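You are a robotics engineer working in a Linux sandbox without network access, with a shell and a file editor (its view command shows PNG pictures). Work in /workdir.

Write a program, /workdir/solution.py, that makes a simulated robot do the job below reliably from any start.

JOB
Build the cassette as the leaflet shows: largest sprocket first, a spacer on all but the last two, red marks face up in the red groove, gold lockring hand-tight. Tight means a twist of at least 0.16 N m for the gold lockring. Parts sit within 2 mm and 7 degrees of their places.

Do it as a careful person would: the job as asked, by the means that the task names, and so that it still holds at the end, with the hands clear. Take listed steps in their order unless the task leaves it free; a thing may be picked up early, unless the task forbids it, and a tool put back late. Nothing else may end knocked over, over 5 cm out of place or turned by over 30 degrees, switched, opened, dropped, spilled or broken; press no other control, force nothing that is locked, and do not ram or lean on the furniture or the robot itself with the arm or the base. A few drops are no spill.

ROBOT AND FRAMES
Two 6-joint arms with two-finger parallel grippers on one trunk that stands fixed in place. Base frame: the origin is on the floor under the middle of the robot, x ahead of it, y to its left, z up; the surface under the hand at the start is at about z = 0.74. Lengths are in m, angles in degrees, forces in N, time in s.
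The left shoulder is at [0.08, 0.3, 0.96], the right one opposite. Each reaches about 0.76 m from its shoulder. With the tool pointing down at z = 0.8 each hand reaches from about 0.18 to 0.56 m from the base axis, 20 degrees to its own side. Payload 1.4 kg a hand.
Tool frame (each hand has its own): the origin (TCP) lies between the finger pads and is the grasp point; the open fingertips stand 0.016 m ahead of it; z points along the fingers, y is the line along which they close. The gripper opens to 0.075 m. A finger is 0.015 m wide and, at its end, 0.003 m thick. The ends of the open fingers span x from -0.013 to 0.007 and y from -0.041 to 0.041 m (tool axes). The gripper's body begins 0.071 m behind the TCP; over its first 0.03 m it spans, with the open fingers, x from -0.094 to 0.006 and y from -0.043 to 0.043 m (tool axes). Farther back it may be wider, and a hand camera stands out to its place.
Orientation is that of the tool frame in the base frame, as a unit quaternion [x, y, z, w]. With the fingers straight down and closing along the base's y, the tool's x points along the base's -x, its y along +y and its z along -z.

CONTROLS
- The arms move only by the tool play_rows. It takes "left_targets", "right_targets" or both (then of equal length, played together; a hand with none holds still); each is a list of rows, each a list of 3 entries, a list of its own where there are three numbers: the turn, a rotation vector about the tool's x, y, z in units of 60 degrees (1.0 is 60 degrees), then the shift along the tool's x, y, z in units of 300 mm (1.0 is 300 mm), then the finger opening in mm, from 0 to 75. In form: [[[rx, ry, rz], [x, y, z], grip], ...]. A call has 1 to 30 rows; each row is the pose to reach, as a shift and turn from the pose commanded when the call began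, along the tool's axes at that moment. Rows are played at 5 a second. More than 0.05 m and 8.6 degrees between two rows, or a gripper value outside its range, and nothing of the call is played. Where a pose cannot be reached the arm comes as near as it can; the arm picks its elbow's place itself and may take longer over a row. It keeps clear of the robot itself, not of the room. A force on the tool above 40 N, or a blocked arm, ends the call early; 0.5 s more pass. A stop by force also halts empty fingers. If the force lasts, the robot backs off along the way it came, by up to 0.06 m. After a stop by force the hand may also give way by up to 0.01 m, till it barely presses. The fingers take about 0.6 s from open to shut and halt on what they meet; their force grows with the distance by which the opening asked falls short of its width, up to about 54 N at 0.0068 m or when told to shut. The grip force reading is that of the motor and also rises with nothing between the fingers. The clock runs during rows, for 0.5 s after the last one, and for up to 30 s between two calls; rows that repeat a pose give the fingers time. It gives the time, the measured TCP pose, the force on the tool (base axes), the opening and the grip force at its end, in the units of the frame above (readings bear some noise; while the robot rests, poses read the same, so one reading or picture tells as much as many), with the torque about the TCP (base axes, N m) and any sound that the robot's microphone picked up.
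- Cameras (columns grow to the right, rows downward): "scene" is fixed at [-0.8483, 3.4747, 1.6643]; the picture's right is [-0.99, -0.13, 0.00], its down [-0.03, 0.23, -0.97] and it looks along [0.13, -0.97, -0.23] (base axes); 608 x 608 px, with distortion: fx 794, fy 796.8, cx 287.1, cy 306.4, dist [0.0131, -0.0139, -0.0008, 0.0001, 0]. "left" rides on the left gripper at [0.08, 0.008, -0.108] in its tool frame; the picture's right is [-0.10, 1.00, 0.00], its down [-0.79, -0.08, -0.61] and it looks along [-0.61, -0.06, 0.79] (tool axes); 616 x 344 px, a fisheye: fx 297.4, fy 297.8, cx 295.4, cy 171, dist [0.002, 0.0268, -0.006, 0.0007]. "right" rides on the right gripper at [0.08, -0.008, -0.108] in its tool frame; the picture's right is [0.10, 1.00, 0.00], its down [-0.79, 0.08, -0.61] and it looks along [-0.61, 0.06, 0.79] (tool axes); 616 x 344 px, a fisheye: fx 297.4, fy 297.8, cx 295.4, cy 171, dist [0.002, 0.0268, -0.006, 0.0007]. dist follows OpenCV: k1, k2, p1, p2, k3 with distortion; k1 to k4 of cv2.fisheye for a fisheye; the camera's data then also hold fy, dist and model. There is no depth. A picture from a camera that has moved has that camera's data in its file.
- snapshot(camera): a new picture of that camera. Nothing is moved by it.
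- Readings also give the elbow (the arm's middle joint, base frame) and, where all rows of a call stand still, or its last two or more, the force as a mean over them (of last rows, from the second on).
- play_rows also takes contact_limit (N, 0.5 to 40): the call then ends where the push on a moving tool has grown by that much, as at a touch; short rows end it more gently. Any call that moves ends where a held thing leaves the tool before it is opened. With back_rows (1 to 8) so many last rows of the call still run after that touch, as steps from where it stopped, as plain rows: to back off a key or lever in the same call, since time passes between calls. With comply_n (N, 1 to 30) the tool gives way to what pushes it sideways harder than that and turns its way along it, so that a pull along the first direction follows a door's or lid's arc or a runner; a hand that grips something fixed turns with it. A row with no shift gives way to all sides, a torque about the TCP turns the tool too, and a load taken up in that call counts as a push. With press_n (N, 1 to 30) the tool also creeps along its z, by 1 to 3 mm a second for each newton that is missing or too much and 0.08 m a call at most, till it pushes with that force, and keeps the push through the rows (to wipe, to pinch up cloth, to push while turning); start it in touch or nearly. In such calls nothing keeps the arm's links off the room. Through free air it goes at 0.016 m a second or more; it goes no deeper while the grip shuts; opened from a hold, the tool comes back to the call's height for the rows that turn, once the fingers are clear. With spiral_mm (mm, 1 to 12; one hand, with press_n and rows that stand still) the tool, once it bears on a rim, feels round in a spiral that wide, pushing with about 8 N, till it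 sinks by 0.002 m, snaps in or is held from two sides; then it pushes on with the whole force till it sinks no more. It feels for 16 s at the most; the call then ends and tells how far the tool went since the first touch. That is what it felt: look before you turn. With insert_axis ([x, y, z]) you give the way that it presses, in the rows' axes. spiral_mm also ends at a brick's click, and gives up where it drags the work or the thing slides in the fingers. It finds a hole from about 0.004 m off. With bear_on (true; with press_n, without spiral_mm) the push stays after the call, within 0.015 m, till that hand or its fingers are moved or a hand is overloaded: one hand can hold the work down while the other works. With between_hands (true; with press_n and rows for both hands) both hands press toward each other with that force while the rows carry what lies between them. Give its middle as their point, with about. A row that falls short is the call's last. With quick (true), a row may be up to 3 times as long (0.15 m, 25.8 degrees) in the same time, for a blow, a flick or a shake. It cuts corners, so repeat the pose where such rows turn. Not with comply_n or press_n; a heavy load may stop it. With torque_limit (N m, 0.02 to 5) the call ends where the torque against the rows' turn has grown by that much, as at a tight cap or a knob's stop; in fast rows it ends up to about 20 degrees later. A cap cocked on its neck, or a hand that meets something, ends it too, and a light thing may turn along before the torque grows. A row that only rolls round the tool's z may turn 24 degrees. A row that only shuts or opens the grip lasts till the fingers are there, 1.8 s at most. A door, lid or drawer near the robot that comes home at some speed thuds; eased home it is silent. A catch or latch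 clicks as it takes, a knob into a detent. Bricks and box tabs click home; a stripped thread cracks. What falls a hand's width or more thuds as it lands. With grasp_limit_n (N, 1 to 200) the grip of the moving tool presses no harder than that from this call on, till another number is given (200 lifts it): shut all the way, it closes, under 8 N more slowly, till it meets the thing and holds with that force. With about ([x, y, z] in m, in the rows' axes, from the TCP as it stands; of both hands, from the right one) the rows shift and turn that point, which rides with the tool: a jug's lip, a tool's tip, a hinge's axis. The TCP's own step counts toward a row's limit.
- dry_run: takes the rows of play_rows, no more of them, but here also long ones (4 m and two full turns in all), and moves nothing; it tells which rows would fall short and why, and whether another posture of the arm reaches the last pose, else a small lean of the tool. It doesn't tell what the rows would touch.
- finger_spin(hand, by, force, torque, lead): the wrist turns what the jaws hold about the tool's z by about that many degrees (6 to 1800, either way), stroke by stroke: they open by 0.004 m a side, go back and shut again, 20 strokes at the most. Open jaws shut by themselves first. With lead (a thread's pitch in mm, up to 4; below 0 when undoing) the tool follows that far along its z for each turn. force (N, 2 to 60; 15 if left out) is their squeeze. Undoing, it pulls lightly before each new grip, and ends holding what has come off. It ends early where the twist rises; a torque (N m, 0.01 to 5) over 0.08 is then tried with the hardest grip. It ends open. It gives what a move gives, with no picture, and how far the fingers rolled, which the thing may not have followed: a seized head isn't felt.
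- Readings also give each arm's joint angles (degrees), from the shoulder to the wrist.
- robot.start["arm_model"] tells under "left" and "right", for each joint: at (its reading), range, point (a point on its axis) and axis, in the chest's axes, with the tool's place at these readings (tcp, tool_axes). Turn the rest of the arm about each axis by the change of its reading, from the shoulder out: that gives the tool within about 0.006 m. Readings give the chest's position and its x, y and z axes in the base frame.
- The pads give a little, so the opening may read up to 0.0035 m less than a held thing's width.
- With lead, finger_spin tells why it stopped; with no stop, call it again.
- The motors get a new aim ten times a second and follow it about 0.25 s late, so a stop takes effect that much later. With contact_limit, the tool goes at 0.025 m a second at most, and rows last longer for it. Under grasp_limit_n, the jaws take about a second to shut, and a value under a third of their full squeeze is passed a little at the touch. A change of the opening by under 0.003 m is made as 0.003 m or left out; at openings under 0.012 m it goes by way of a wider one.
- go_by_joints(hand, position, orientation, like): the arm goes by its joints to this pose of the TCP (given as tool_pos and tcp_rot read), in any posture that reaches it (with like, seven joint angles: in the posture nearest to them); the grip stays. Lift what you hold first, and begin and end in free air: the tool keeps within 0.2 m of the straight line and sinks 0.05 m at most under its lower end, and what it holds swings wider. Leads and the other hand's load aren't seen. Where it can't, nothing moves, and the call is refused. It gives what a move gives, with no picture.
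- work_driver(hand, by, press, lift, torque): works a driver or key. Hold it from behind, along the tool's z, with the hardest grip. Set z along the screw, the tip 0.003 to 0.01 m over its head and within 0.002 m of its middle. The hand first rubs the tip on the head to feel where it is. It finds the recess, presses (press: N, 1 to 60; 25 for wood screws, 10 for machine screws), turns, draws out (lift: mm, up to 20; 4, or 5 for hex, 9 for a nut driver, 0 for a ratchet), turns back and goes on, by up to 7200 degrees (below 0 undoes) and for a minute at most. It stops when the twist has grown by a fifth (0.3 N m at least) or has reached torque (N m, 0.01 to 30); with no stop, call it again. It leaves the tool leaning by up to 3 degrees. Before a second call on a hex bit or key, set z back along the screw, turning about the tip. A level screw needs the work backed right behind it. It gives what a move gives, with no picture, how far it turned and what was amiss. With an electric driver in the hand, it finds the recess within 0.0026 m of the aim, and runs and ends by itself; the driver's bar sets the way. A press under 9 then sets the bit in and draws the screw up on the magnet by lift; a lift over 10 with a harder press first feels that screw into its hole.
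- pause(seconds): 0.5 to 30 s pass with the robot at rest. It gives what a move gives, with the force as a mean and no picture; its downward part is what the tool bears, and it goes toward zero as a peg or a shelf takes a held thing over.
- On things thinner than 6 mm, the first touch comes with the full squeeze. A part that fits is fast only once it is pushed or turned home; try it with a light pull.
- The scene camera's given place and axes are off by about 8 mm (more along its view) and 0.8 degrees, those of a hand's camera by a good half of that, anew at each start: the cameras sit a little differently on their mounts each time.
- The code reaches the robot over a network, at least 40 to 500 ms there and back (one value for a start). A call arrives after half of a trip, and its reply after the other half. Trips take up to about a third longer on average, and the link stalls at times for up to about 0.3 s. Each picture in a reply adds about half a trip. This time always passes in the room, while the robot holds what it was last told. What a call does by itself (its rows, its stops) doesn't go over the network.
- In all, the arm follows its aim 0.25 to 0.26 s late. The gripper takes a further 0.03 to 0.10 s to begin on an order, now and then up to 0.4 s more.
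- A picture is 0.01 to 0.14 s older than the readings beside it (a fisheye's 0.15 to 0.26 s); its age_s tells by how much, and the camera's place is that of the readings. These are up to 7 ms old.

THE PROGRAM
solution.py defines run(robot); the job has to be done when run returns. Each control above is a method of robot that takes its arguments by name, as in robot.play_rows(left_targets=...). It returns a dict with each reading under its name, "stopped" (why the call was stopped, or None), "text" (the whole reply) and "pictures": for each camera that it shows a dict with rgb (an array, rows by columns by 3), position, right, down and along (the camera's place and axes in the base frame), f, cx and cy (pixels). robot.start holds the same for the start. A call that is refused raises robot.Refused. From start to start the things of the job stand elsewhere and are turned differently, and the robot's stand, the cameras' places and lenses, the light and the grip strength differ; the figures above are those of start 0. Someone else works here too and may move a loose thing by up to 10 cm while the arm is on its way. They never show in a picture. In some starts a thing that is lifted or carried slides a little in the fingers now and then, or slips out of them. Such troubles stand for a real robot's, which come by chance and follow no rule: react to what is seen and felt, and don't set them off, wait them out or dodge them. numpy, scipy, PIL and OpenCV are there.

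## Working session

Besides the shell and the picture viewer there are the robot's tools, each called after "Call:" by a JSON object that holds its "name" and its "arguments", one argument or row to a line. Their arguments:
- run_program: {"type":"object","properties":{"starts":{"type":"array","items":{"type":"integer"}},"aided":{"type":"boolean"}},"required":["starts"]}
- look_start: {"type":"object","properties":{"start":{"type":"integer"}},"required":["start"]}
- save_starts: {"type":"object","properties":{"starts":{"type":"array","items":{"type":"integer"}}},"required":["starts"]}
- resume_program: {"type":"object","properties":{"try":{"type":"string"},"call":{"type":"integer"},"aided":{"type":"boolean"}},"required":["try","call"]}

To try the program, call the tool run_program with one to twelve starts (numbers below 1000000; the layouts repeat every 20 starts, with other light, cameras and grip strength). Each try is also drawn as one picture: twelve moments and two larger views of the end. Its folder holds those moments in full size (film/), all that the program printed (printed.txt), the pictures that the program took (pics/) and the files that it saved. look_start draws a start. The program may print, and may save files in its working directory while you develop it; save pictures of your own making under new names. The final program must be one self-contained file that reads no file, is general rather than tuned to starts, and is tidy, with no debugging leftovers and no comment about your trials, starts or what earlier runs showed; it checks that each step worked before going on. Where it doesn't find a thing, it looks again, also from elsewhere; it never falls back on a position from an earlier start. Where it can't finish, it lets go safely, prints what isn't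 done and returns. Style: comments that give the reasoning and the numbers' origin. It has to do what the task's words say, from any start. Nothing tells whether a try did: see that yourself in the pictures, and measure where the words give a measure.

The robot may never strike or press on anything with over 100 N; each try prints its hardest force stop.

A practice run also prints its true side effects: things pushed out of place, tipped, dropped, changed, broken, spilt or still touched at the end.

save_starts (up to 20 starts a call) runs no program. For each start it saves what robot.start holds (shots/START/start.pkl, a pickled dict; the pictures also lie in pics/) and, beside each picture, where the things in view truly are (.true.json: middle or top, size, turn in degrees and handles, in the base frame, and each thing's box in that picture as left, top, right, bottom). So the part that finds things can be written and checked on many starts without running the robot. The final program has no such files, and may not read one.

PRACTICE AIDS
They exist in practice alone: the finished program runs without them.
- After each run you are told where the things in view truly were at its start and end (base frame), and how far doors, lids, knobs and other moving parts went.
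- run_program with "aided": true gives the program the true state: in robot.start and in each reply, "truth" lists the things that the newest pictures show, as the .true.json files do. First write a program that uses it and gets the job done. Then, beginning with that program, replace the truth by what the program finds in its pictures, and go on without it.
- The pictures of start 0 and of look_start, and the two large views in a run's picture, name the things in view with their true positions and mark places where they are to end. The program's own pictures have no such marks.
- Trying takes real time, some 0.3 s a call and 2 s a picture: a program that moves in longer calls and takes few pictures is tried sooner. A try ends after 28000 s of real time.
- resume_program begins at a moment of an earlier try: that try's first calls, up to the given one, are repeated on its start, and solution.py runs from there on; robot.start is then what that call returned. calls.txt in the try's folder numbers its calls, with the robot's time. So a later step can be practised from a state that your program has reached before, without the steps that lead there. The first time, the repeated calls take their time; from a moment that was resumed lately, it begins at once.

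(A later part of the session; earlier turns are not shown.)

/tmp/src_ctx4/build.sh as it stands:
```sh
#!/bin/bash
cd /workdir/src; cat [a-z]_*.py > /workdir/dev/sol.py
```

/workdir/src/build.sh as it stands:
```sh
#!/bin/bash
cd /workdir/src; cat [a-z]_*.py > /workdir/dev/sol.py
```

View /workdir/runs/033_start111/film.png

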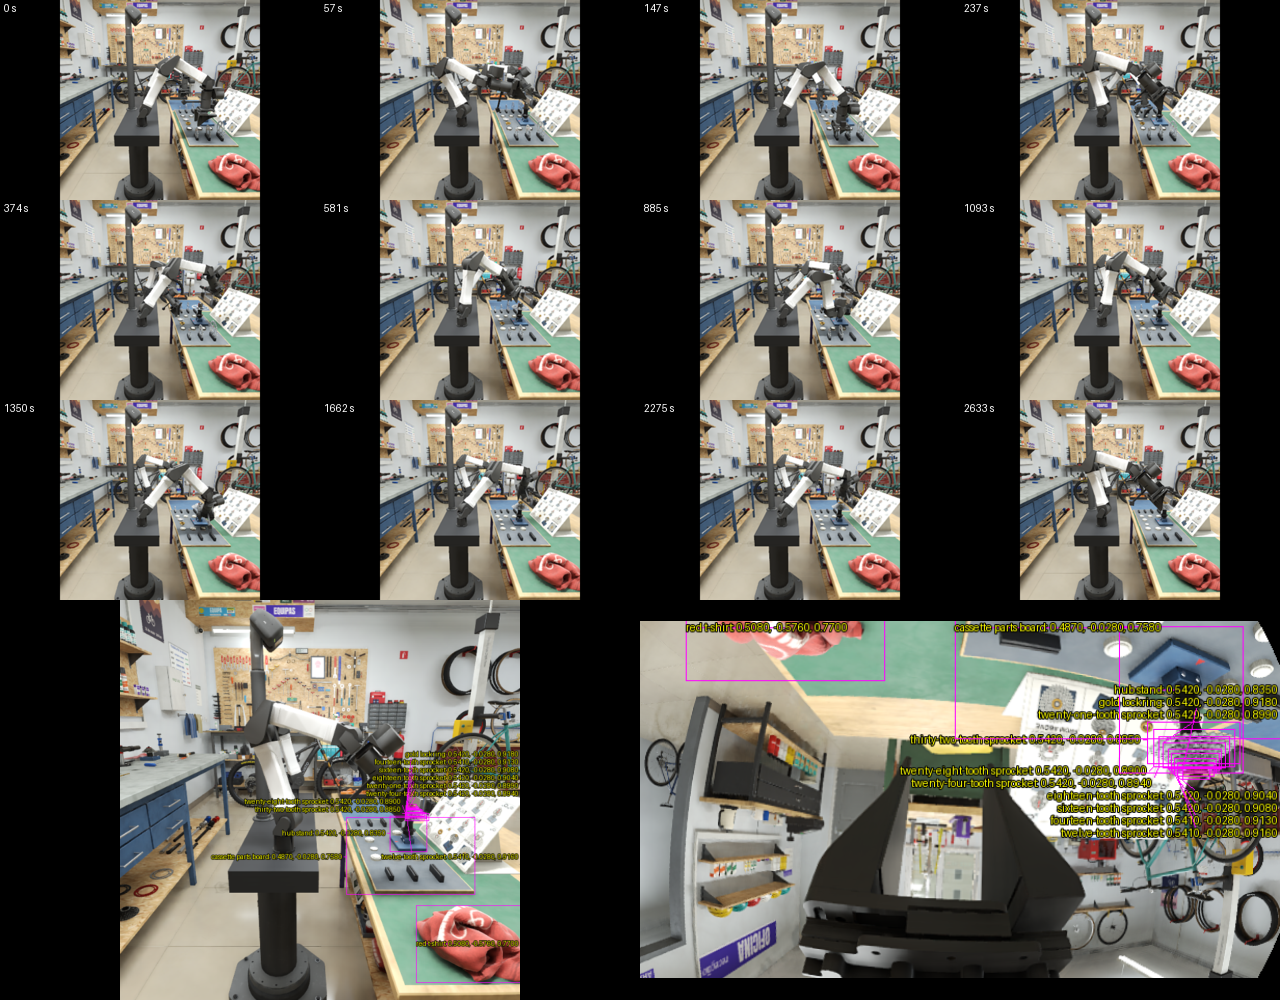

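```bash
cd /workdir && ls && wc -l src/*.py && cat src/final.sh
```

```text
dev
pics
runs
shots
solution.py
src
start0
view
    73 src/a_base.py
    27 src/a_const.py
    12 src/a_dev.py
   257 src/b_arm.py
   122 src/c_pic.py
   182 src/d_fit.py
    60 src/e_shapes.py
   194 src/f_room.py
   257 src/g_survey.py
   152 src/h_parts.py
   203 src/i_bench.py
   199 src/j_picks.py
   293 src/k_hub.py
   344 src/l_rescue.py
   179 src/m_main.py
  2554 total
#!/bin/bash
# builds the self-contained file from dev/sol.py
cd /workdir/src; ./build.sh; (cat head.txt; grep -v '#D$' /workdir/dev/sol.py) > /workdir/dev/final.py
```

```bash
cd /workdir && cat dev/lg.sh; ls runs | tail -15; grep -n -i -E "slip|isn't|came down|stopped|left the tool|again|lost" runs/033_start112/printed.txt | cut -c1-200 | head -40
```

```text
#!/bin/bash
# lg.sh RUN [from call] [to call] [grep]
grep '^\[[0-9]' /workdir/runs/$1/log.txt | awk -F'[][]' -v a=${2:-0} -v b=${3:-99999} '$2>=a && $2<=b' | grep -E "${4:-.}" | sed 's/array//g;s/  */ /g;s/\[ /[/g;s/\(\.[0-9][0-9]\)[0-9]*/\1/g' | cut -c1-${W:-170}
032_start97
032_start98
032_start99
033_start103
033_start104
033_start105
033_start106
033_start107
033_start108
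033_start109
033_start110
033_start111
033_start112
033_start113
033_start114
1:Trying again: the left hand was stopped on its way: stopped in row 11 (right hand): the held thing left the tool; the commanded pose is now the measured one.
2:Trying again: the spacer isn't seen in the fingers.
3:Trying again: the right hand came down on something.
4:Trying again: the spacer isn't in the fingers.
5:Trying again: the spacer isn't in the fingers.
6:Trying again: the spacer isn't in the fingers.
7:Trying again: the spacer isn't in the fingers.
```

```bash
cd /workdir && src/final.sh && sed -n 1,520p dev/final.py
```

```text
"""Build a bicycle cassette on its hub with two soft-jointed arms and their hand cameras.

1. Survey: both cameras picture the parts board from many postures. One adjustment gives
   the places of the hub, the pegs and the racks, and the errors of the arms' readings.
2. If the racks are out of reach, both hands draw the loose board nearer.
3. Each part is looked at, picked, and brought over the hub. The free hand's camera measures
   it there, checks that it has entered, and checks that it lies on the stack.
4. The lockring is screwed down stroke by stroke and tightened by the torque reading.
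5. The board is pushed back and the hands withdraw.

A part that slips is searched for, picked up, and passed between the hands till the grip serves again.
"""
from collections import namedtuple
from contextlib import suppress
from functools import partial

import cv2
import numpy as np
from scipy.spatial.transform import Rotation

# ---------------------------------------------------------------------------
# Poses: 4 x 4 matrices, lengths in mm, angles in degrees
# ---------------------------------------------------------------------------

UP = np.array([0.0, 0.0, 1.0])


class Trouble(Exception):
    """A step did not work; the text says what was seen or felt."""


def unit(vector):
    vector = np.asarray(vector, float)
    return vector / np.linalg.norm(vector, axis=-1, keepdims=True)


def pose(place=(0, 0, 0), turn=(0, 0, 0)):
    """Pose from a place and a rotation vector."""
    result = np.eye(4)
    result[:3, :3] = cv2.Rodrigues(np.radians(np.asarray(turn, float)))[0]
    result[:3, 3] = place
    return result


def frame(place, z_axis, x_hint):
    """Pose with the given z axis and its x axis as near to the hint as can be."""
    z_axis = unit(z_axis)
    x_axis = unit(x_hint - z_axis * (z_axis @ x_hint))
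    result = pose(place)
    result[:3, :3] = np.c_[x_axis, np.cross(z_axis, x_axis), z_axis]
    return result


def placed(where, points):
    return np.asarray(points, float) @ where[:3, :3].T + where[:3, 3]


def moved(where, shift=(0, 0, 0), turn=(0, 0, 0), about=None):
    """The pose turned about a point (its own origin if none) and shifted, in base axes."""
    about = where[:3, 3] if about is None else np.asarray(about, float)
    return pose(about + shift, turn) @ pose(-about) @ where


def difference(goal, now):
    """Shift and rotation vector, in base axes, that take `now` to `goal`."""
    turn = Rotation.from_matrix(goal[:3, :3] @ now[:3, :3].T).as_rotvec(degrees=True)
    return np.r_[goal[:3, 3] - now[:3, 3], turn]


def level(azimuth):
    """Level unit vector(s) at an azimuth."""
    angle = np.radians(azimuth)
    return np.stack([np.cos(angle), np.sin(angle), 0 * angle], -1)


def azimuth(vector):
    return np.degrees(np.arctan2(vector[1], vector[0]))


def wrapped(angle, period=360):
    return (angle + period / 2) % period - period / 2


norm = np.linalg.norm
inverse = np.linalg.inv


# ---------------------------------------------------------------------------
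# Sizes (mm). The robot's are given; the kit's are measured in close-up pictures.
# ---------------------------------------------------------------------------

TABLE_Z = 740
TIP_Z = 16                          # the fingertips, ahead of the TCP
PAD_CORNER = (6.5, 0, TIP_Z)        # the pads' corner on the camera's side
OPEN = 75
RELEASE = 16                        # how much wider the fingers go to let go

# The order on the leaflet: these sprockets stand in racks, the smallest lies on a peg.
RACKED, SMALLEST, SPACERS = (32, 28, 24, 21, 18, 16, 14), 12, 6
SPROCKET_THICKNESS, SMALLEST_THICKNESS, TOOTH_TIP = 1.8, 5.0, 2.5
TAB_RADIUS, NOTCH_RADIUS = 16.2, 17.45
MARK_RADIUS, SMALLEST_MARK_RADIUS = 20.7, 18.4
SPACER_RADIUS, SPACER_MIDDLE, SPACER_BORE, SPACER_THICKNESS = 21.0, 19.3, 17.6, 3.0
LOCKRING_RADIUS, LOCKRING_BORE, LOCKRING_HEIGHT = 19.3, 11.0, 12.0
FLANGE, COLLAR_RADIUS, THREAD_PITCH = 5.0, 14.3, 1.06
PEG_RADIUS, PEG_HEIGHT, FOOT_RADIUS, RACK_THICKNESS = 15.0, 13.5, 20.5, 13.0
CAP_RADIUS, BODY_LENGTH = 7.7, 35.0                 # the axle's cap is flush with the splined body
HUB_ABOVE_PEGS, TRIANGLE_ABOVE_PEGS, LOCKRING_ABOVE_PEGS = 153.5, 2.5, 4.5
LEAFLET_FOOT, LEAFLET_LEAN = (115, 0, -174), 29     # from the top of the hub; degrees

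# N m. The job asks for 0.16, and the joints' friction may show as up to 0.2 more.
STROKE_TORQUE, TIGHTENING_TORQUE = 0.3, 0.4


# ---------------------------------------------------------------------------
# One arm: its model, and motion that makes up for the joints' friction
# ---------------------------------------------------------------------------

# play_rows allows 50 mm and 8.6 degrees a row, and 30 rows a call.
ROW_MM, ROW_DEGREES, ROWS = 40, 6.5, 30
STIFFNESS = np.array([1.4, 1.4, 1.45, 0.25, 0.18, 0.17])       # N m a degree; torque readings over the joints' lag
HAND_CENTRE = (-35, 0, -90)     # about where the hand's weight acts, tool axes


class Arm:
    """Joint angles are always in terms of the readings; `true` poses are where
    the hand really is, going by the errors that the survey has measured."""

    def __init__(self, robot, side):
        self.robot, self.side = robot, side
        self.outward = 1 if side == "left" else -1
        model = robot.start["arm_model"][side]
        limits = np.array(model["range"], float)
        self.real = limits[:, 1] > limits[:, 0]          # the list holds one dummy joint
        self.low, self.high = limits[self.real].T
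        # The elbow is straight at 14 degrees; short of that the hand can still be steered.
        self.low[2] = 19
        chest = 1000 * np.array(robot.start["chest position"])
        self.rest = np.array(model["at"], float)[self.real]
        self.points = 1000 * np.array(model["point"])[self.real] + chest
        self.axes = unit(np.array(model["axis"])[self.real])
        self.cross = np.cross(np.eye(3), self.axes[:, None])
        tool_axes = np.array(model["tool_axes"])
        self.rest_tool = frame(1000 * np.array(model["tcp"]) + chest, tool_axes[2], tool_axes[0])
        self.grip = OPEN                # the opening that is asked for
        self.read(robot.start)
        self.given_mount = inverse(self.tool(self.joints)) @ camera_pose(robot.start["pictures"][side])
        self.finger_mount = self.given_mount.copy()
        self.forget_errors()
        self.command = self.joints.copy()
        self.command_known, self.stopped = False, None

    # --- model

    def forget_errors(self):
        self.offset = np.zeros(6)       # true less read joint angles
        self.play = np.zeros(6)         # slack that the hand's weight takes up
        self.focal = 1.0                # true over given focal length
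        self.mount = self.finger_mount  # the camera's pose in tool axes

    def links(self, joints):
        """How each link has moved from the model's posture; takes stacks of postures."""
        angle = np.radians(joints - self.rest)[..., None, None]
        turns = np.eye(3) + np.sin(angle) * self.cross + (1 - np.cos(angle)) * self.cross @ self.cross
        links = np.zeros(turns.shape[:-2] + (4, 4))
        links[..., :3, :3], links[..., 3, 3] = turns, 1
        links[..., :3, 3] = self.points - (turns @ self.points[:, :, None])[..., 0]
        for i in range(1, 6):
            links[..., i, :, :] = links[..., i - 1, :, :] @ links[..., i, :, :]
        return links

    def tool(self, joints):
        return self.links(joints)[..., 5, :, :] @ self.rest_tool

    def hinges(self, joints):
        """Points on the joints' axes, the axes, and the tool's pose."""
        links = self.links(joints)
        turns = links[..., :3, :3]
        points = (turns @ self.points[:, :, None])[..., 0] + links[..., :3, 3]
        return points, (turns @ self.axes[:, :, None])[..., 0], links[..., 5, :, :] @ self.rest_tool

    def jacobian(self, joints):
        points, axes, tool = self.hinges(joints)
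        return np.vstack([np.radians(np.cross(axes, tool[:3, 3] - points)).T, axes.T]), tool

    def weight_side(self, joints):
        """For each joint, -1 to 1: the side of its slack on which the hand's weight lays it."""
        points, axes, tool = self.hinges(joints)
        centre = tool[..., None, :3, :3] @ np.array(HAND_CENTRE, float) + tool[..., None, :3, 3]
        lever = (np.cross(centre - points, -UP) * axes).sum(-1)
        return np.tanh(lever / 5)

    def errors(self, joints):
        return self.offset + self.play * self.weight_side(joints)

    def true(self, joints=None):
        joints = self.joints if joints is None else joints
        return self.tool(joints + self.errors(joints))

    def solve(self, goal, seed=None, margin=1.5, within=0.05):
        """Joint readings that truly put the tool at the goal, or within so many mm of it; None if there are none."""
        joints = np.array(self.joints if seed is None else seed, float)
        low, high = self.low + margin, self.high - margin
        weights = np.array([1, 1, 1, 3, 3, 3.0])          # a degree counts as 3 mm
        for _ in range(60):
            jacobian, tool = self.jacobian(joints + self.errors(joints))
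            miss = difference(goal, tool) * weights
            if norm(miss) < 0.01:
                break
            jacobian *= weights[:, None]
            # A joint that is pushed against its stop is left out.
            pull = jacobian.T @ miss
            jacobian[:, (joints <= low) & (pull < 0) | (joints >= high) & (pull > 0)] = 0
            step = np.linalg.solve(jacobian.T @ jacobian + 1e-3 * norm(miss) * np.eye(6), jacobian.T @ miss)
            before, joints = joints, np.clip(joints + step * min(1, 20 / max(abs(step).max(), 1)), low, high)
            if norm(joints - before) < 1e-3:
                break
        return joints if norm(miss) < within else None

    def from_stops(self, joints):
        """How many degrees the nearest joint is from the end of its range."""
        return np.minimum(joints - self.low, self.high - joints).min()

    # --- readings

    def read(self, reply):
        """Take in a reply. The joints read to 0.1 degrees, a millimetre at the
        hand, so they are refined with the tool's place, which reads to 0.1 mm."""
        side = self.side
        rough = np.array(reply[side + "_joint angles"], float)[self.real]
        jacobian, tool = self.jacobian(rough)
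        miss = 1000 * np.array(reply[side + "_tool_pos"]) - tool[:3, 3]
        shifts = jacobian[:3]
        self.joints = rough + shifts.T @ np.linalg.solve(shifts @ shifts.T + 2 * np.eye(3), miss)
        self.opening = 1000 * reply[side + "_opening"]
        self.squeeze = reply[side + "_finger_force"]
        self.force = np.array(reply[side + "_contact_force"], float)
        self.torque = np.array(reply[side + "_ft_torque"], float)

    def holds(self):
        """Whether something keeps the fingers apart. The thinnest part reads 0.9 mm."""
        return self.opening > self.grip + 0.6 and self.squeeze > 8

    # --- motion

    def synchronise(self):
        """Rows count from the commanded pose, which can't be read, and which the robot changes at
        a stop or near a limit. An absolute move to where the hand stands makes it known again."""
        tool = self.tool(self.joints)
        like = np.zeros(len(self.real))
        like[self.real] = self.joints
        self.command, self.command_known = self.joints.copy(), True
        try:
            self.read(self.robot.go_by_joints(
                hand=self.side, position=(tool[:3, 3] / 1000).tolist(),
                orientation=Rotation.from_matrix(tool[:3, :3]).as_quat().tolist(), like=like.tolist()))
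        except self.robot.Refused:
            # Close to the other arm it is refused. The measured pose has to do till the next call.
            self.command_known = False

    def play_commands(self, commands, **options):
        """Play joint commands, one to a row. Tells whether all were played."""
        for first in range(0, len(commands), ROWS):
            batch = commands[first:first + ROWS]
            steps = inverse(self.tool(self.command)) @ self.tool(np.array(batch))
            turns = Rotation.from_matrix(steps[:, :3, :3]).as_rotvec(degrees=True)
            rows = [[(turn / 60).tolist(), (step[:3, 3] / 300).tolist(), float(self.grip)]
                    for turn, step in zip(turns, steps)]
            try:
                reply = self.robot.play_rows(**{self.side + "_targets": rows}, **options)
            except self.robot.Refused as refusal:
                raise Trouble(f"the robot refused a move: {refusal}") from refusal
            self.read(reply)
            self.command, self.stopped = batch[-1], reply["stopped"]
            if reply["stopped"] or "out of reach" in reply["text"]:
                self.command, self.command_known = self.joints.copy(), False
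                return False
        return True

    def follow(self, path, speed=ROW_MM, rest=2, **options):
        """Command the postures in turn, at `speed` mm a row, then rest for some rows."""
        if not self.command_known:
            self.synchronise()
        commands, here = [], self.command
        for posture in path:
            change = posture - here
            tools = self.tool(here + np.linspace(0, 1, 21)[:, None] * change)
            shift = norm(np.diff(tools[:, :3, 3], axis=0), axis=1).max()
            turn = Rotation.from_matrix(tools[1:, :3, :3] @ inverse(tools[:-1, :3, :3])).magnitude().max()
            count = int(20 * max(shift / speed, np.degrees(turn) / ROW_DEGREES * ROW_MM / max(speed, 10))) + 1
            commands += [here + change * k / count for k in range(1, count + 1)]
            here = posture
        return self.play_commands(commands + commands[-1:] * rest, **options)

    def line(self, goals):
        """Postures along straight lines through true poses; None if they leave the arm's reach."""
        start, path = self.true(self.command), [self.command]
        for goal in goals:
            way = difference(goal, start)
            count = int(max(norm(way[:3]) / 8, norm(way[3:]) / 4)) + 1
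            for k in range(1, count + 1):
                path.append(self.solve(moved(start, way[:3] * k / count, way[3:] * k / count), path[-1], margin=0.7, within=8))
                if path[-1] is None:
                    return None
            start = goal
        return path[1:]

    def try_slide(self, *goals, speed=8, **options):
        """Command the hand along straight lines through true poses. Tells whether it went unstopped."""
        path = self.line(goals)
        if path is None:
            raise Trouble(f"the {self.side} hand can't reach {goals[-1][:3, 3].round()}")
        return self.follow(path, speed, **options)

    def slide(self, *goals, **options):
        if not self.try_slide(*goals, **options):
            raise Trouble(f"the {self.side} hand was stopped: {self.stopped or 'out of reach'}")

    def lag(self):
        return difference(self.true(self.command), self.true())

    def led(self, goal, lag=None):
        """The command for a goal, if the hand trails it as it trails its command now."""
        lag = self.lag() if lag is None else lag
        return moved(goal, lag[:3], lag[3:])

    def pushing(self, goal, force):
        """The joint command with which the soft joints hold the hand at the goal while it exerts a force."""
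        joints = self.solve(goal)
        if joints is None:
            raise Trouble(f"the {self.side} hand can't reach {goal[:3, 3].round()}")
        torques = np.degrees(force @ self.jacobian(joints + self.errors(joints))[0][:3]) / 1000
        return np.clip(joints + torques / STIFFNESS, self.low + 0.7, self.high - 0.7)

    def lower_to(self, goal, within, back=UP):
        """Come down on a true pose from the side `back`, in free air, to within so many mm.

        The joints stick and slip, so a small nudge either does nothing or jumps.
        Coming down anew with a corrected aim ends more alike each time."""
        self.slide(self.led(goal), speed=5)
        for _ in range(4):
            if norm(difference(goal, self.true())[:3]) < within:
                break
            # In free air the hand hangs below its command, or at most 4 mm above it.
            if self.lag()[2] < -9:
                raise Trouble(f"the {self.side} hand came down on something")
            aim = self.led(goal)
            self.slide(moved(aim, 12 * back), aim, speed=4)

    def land(self, goal, back):
        """Come down from the side `back` till the fingertips bear lightly on what is at the goal."""
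        self.lower_to(moved(goal, 8 * back), 1.8, back)
        aim = self.led(moved(goal, -4 * back))
        self.slide(aim, speed=3)
        for _ in range(2):
            # Pressed down, the tips of a dipping hand slide ahead; the next aim allows for that.
            miss = difference(goal, self.true())[:3]
            rise = miss @ back
            if norm(miss - rise * back) < 2.5:
                break
            aim = moved(aim, miss - (rise + min(rise, 0) / 2) * back)
            self.slide(moved(aim, 14 * back), aim, speed=4)

        self.grip = opening
        self.follow([self.command], rest=5)

    def look(self):
        return Picture(self, self.robot.snapshot(camera=self.side)["pictures"][self.side])


# ---------------------------------------------------------------------------
# Pictures
# ---------------------------------------------------------------------------

def camera_pose(data):
    return frame(1000 * np.array(data["position"]), data["along"], np.array(data["right"]))


class Picture:
    """A fisheye picture, with the camera's place corrected by the arm's known errors."""

    def __init__(self, arm, data):
        self.arm, self.joints = arm, arm.joints.copy()
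        self.rgb = data["rgb"].astype(np.float32)
        self.given_focal = np.array([data["f"], data["fy"]])
        self.centre = np.array([data["cx"], data["cy"]])
        self.bend = np.r_[np.array(data["dist"])[::-1], 1]
        self.read_tool = camera_pose(data) @ inverse(arm.given_mount)
        self.directions = {}
        self.correct()

    def correct(self, slack=0):
        arm = self.arm
        self.focal = self.given_focal * arm.focal
        true = arm.tool(self.joints + arm.errors(self.joints) + slack)
        self.tool = true @ inverse(arm.tool(self.joints)) @ self.read_tool
        self.camera = self.tool @ arm.mount

    def project(self, points):
        """Pixels of points in the base frame (the model of cv2.fisheye)."""
        local = (points - self.camera[:3, 3]) @ self.camera[:3, :3]
        off_axis = np.maximum(norm(local[..., :2], axis=-1, keepdims=True), 1e-9)
        angle = np.arctan2(off_axis, local[..., 2:])
        return self.centre + self.focal * local[..., :2] / off_axis * angle * np.polyval(self.bend, angle ** 2)

    def rays(self, pixels):
        flat = (np.asarray(pixels, float) - self.centre) / self.focal
        angle = bent = np.maximum(norm(flat, axis=-1, keepdims=True), 1e-9)
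        for _ in range(6):
            angle = bent / np.polyval(self.bend, angle ** 2)
        return np.concatenate([flat / bent * np.sin(angle), np.cos(angle)], -1) @ self.camera[:3, :3].T

    def on_level(self, pixels, height):
        """Where the pixels' rays meet a level plane; rays that don't go down end far away."""
        rays, eye = self.rays(pixels), self.camera[:3, 3]
        return eye + rays * (eye[2] - height) / np.maximum(-rays[..., 2:], 1e-3)

    def inside(self, pixels, border=4):
        size = np.array(self.rgb.shape[1::-1])
        return ((pixels >= border) & (pixels < size - border)).all(-1)

    def sample(self, pixels, image=None):
        pixels = pixels.astype(np.float32)
        image = self.rgb if image is None else image
        return cv2.remap(image, pixels[..., 0], pixels[..., 1], cv2.INTER_CUBIC, borderMode=cv2.BORDER_REPLICATE)

    def edge_directions(self, blur=1.1):
        """For each pixel: how clear an edge it shows (0 to 1), and that times the cosine and
        the sine of twice its normal's angle. Steps of under 6 grey levels a pixel count little."""
        if blur not in self.directions:
            across, down = (cv2.Sobel(self.rgb, -1, *order, scale=1 / 8) for order in ((1, 0), (0, 1)))
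            terms = np.dstack([term.sum(2) for term in (across ** 2 + down ** 2, across ** 2 - down ** 2, 2 * across * down)])
            terms = cv2.GaussianBlur(terms, (0, 0), 1.1)
            self.directions[blur] = cv2.GaussianBlur(terms / (terms[..., :1] + 6 ** 2), (0, 0), max(blur - 1.1, 0.01))
        return self.directions[blur]

    def jaggedness(self):
        """High where edges of several directions lie close together, as along a row of teeth."""
        clear, cosine, sine = cv2.split(self.edge_directions(4.5))
        return clear - np.hypot(cosine, sine)

    # --- coloured patches

    def redness(self):
        red, green, blue = cv2.split(self.rgb)
        return (red - np.maximum(green, blue) - abs(green - blue)) / (red + 30)

    def goldness(self):
        red, green, blue = cv2.split(self.rgb)
        return np.minimum(red - blue, 2.2 * (green - blue)) / (red + 30)

    def rims(self, mask, least):
        """Outer rims (pixels) of the mask's patches that lie wholly in the picture."""
        found = cv2.findContours(mask.astype(np.uint8), cv2.RETR_LIST, cv2.CHAIN_APPROX_NONE)[0]
        outer = [rim[:, 0] for rim in found if len(rim) >= least and cv2.contourArea(rim, True) <= 0]
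        return [rim for rim in outer if len(rim) < 600 and self.inside(rim, 2).all()]

    def red_spots(self):
        """Middle (pixel) of each small red patch, and the mean colour round it."""
        redness, spots = self.redness(), []
        for rim in self.rims(redness > 0.2, 4):
            (left, top), (right, bottom) = rim.min(0) - 2, rim.max(0) + 3
            if max(right - left, bottom - top) < 45 and redness[top:bottom, left:right].max() > 0.28:
                weight = np.clip(redness[top:bottom, left:right] - 0.08, 0, None) * self.rgb[top:bottom, left:right, 0]
                rows, columns = np.mgrid[top:bottom, left:right]
                middle = np.array([(weight * columns).sum(), (weight * rows).sum()]) / weight.sum()
                around = middle + (rim - middle) + 4 * unit(rim - middle + 1e-6)
                spots.append((middle, np.median(self.sample(around[None])[0], axis=0)))
        return spots

    def round_patches(self, image, levels, height, radius, tolerance, roundness=0.06):
        """Middles (pixels) of patches that, laid on the level plane, are circles of about that radius."""
        found = []
        for threshold in levels:
            for rim in self.rims(image > threshold, 20):
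                flat = self.on_level(rim, height)[:, :2]
                mean = flat.mean(0)
                if abs(norm(flat - mean, axis=1).mean() / radius - 1) > tolerance:
                    continue
                # An ellipse, since the camera's tilt may be known badly.
                middle, sides, angle = cv2.fitEllipse((flat - mean).astype(np.float32))
                local = (flat - mean - middle) @ pose(turn=(0, 0, angle))[:2, :2] / np.maximum(sides, 1e-3) * 2
                error = norm(local, axis=1).std()
                if error < roundness and min(sides) > (1 - 1.3 * tolerance) * max(sides):
                    found.append((error, self.project(np.r_[mean + middle, height])))
        best = []
        for _, pixel in sorted(found, key=lambda entry: entry[0]):
            if all(norm(pixel - other) > 5 for other in best):
                best.append(pixel)
        return best


# ---------------------------------------------------------------------------
# Fitting a known outline to a picture
# ---------------------------------------------------------------------------
# An outline is an array of rows: point (3), tangent (3), direction out of the
# material (3), and shade: 1 where the material is the lighter side of the edge,
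# -1 where it is the darker one, 0 where that depends on the light.

def edge(points, tangents, outward, shade):
    points = np.asarray(points, float)
    return np.c_[points, unit(tangents) + 0 * points, unit(outward) + 0 * points, np.full(len(points), shade)]


def stroke(start, end, count, outward, shade=0):
    shares = (np.arange(count) + 0.5)[:, None] / count
    return edge(start + shares * np.subtract(end, start), np.subtract(end, start), outward, shade)


def circle(radius, height, count, shade=0, hole=False, middle=(0, 0, 0)):
    angles = np.arange(count) * 360 / count
    spokes = level(angles)
    return edge(middle + radius * spokes + height * UP, level(angles + 90), -spokes if hole else spokes, shade)


def outline_in(picture, outline, where):
    """Pixels of the outline, and the edges' normals in the picture."""
    points = placed(where, outline[:, :3])
    pixels = picture.project(points)
```

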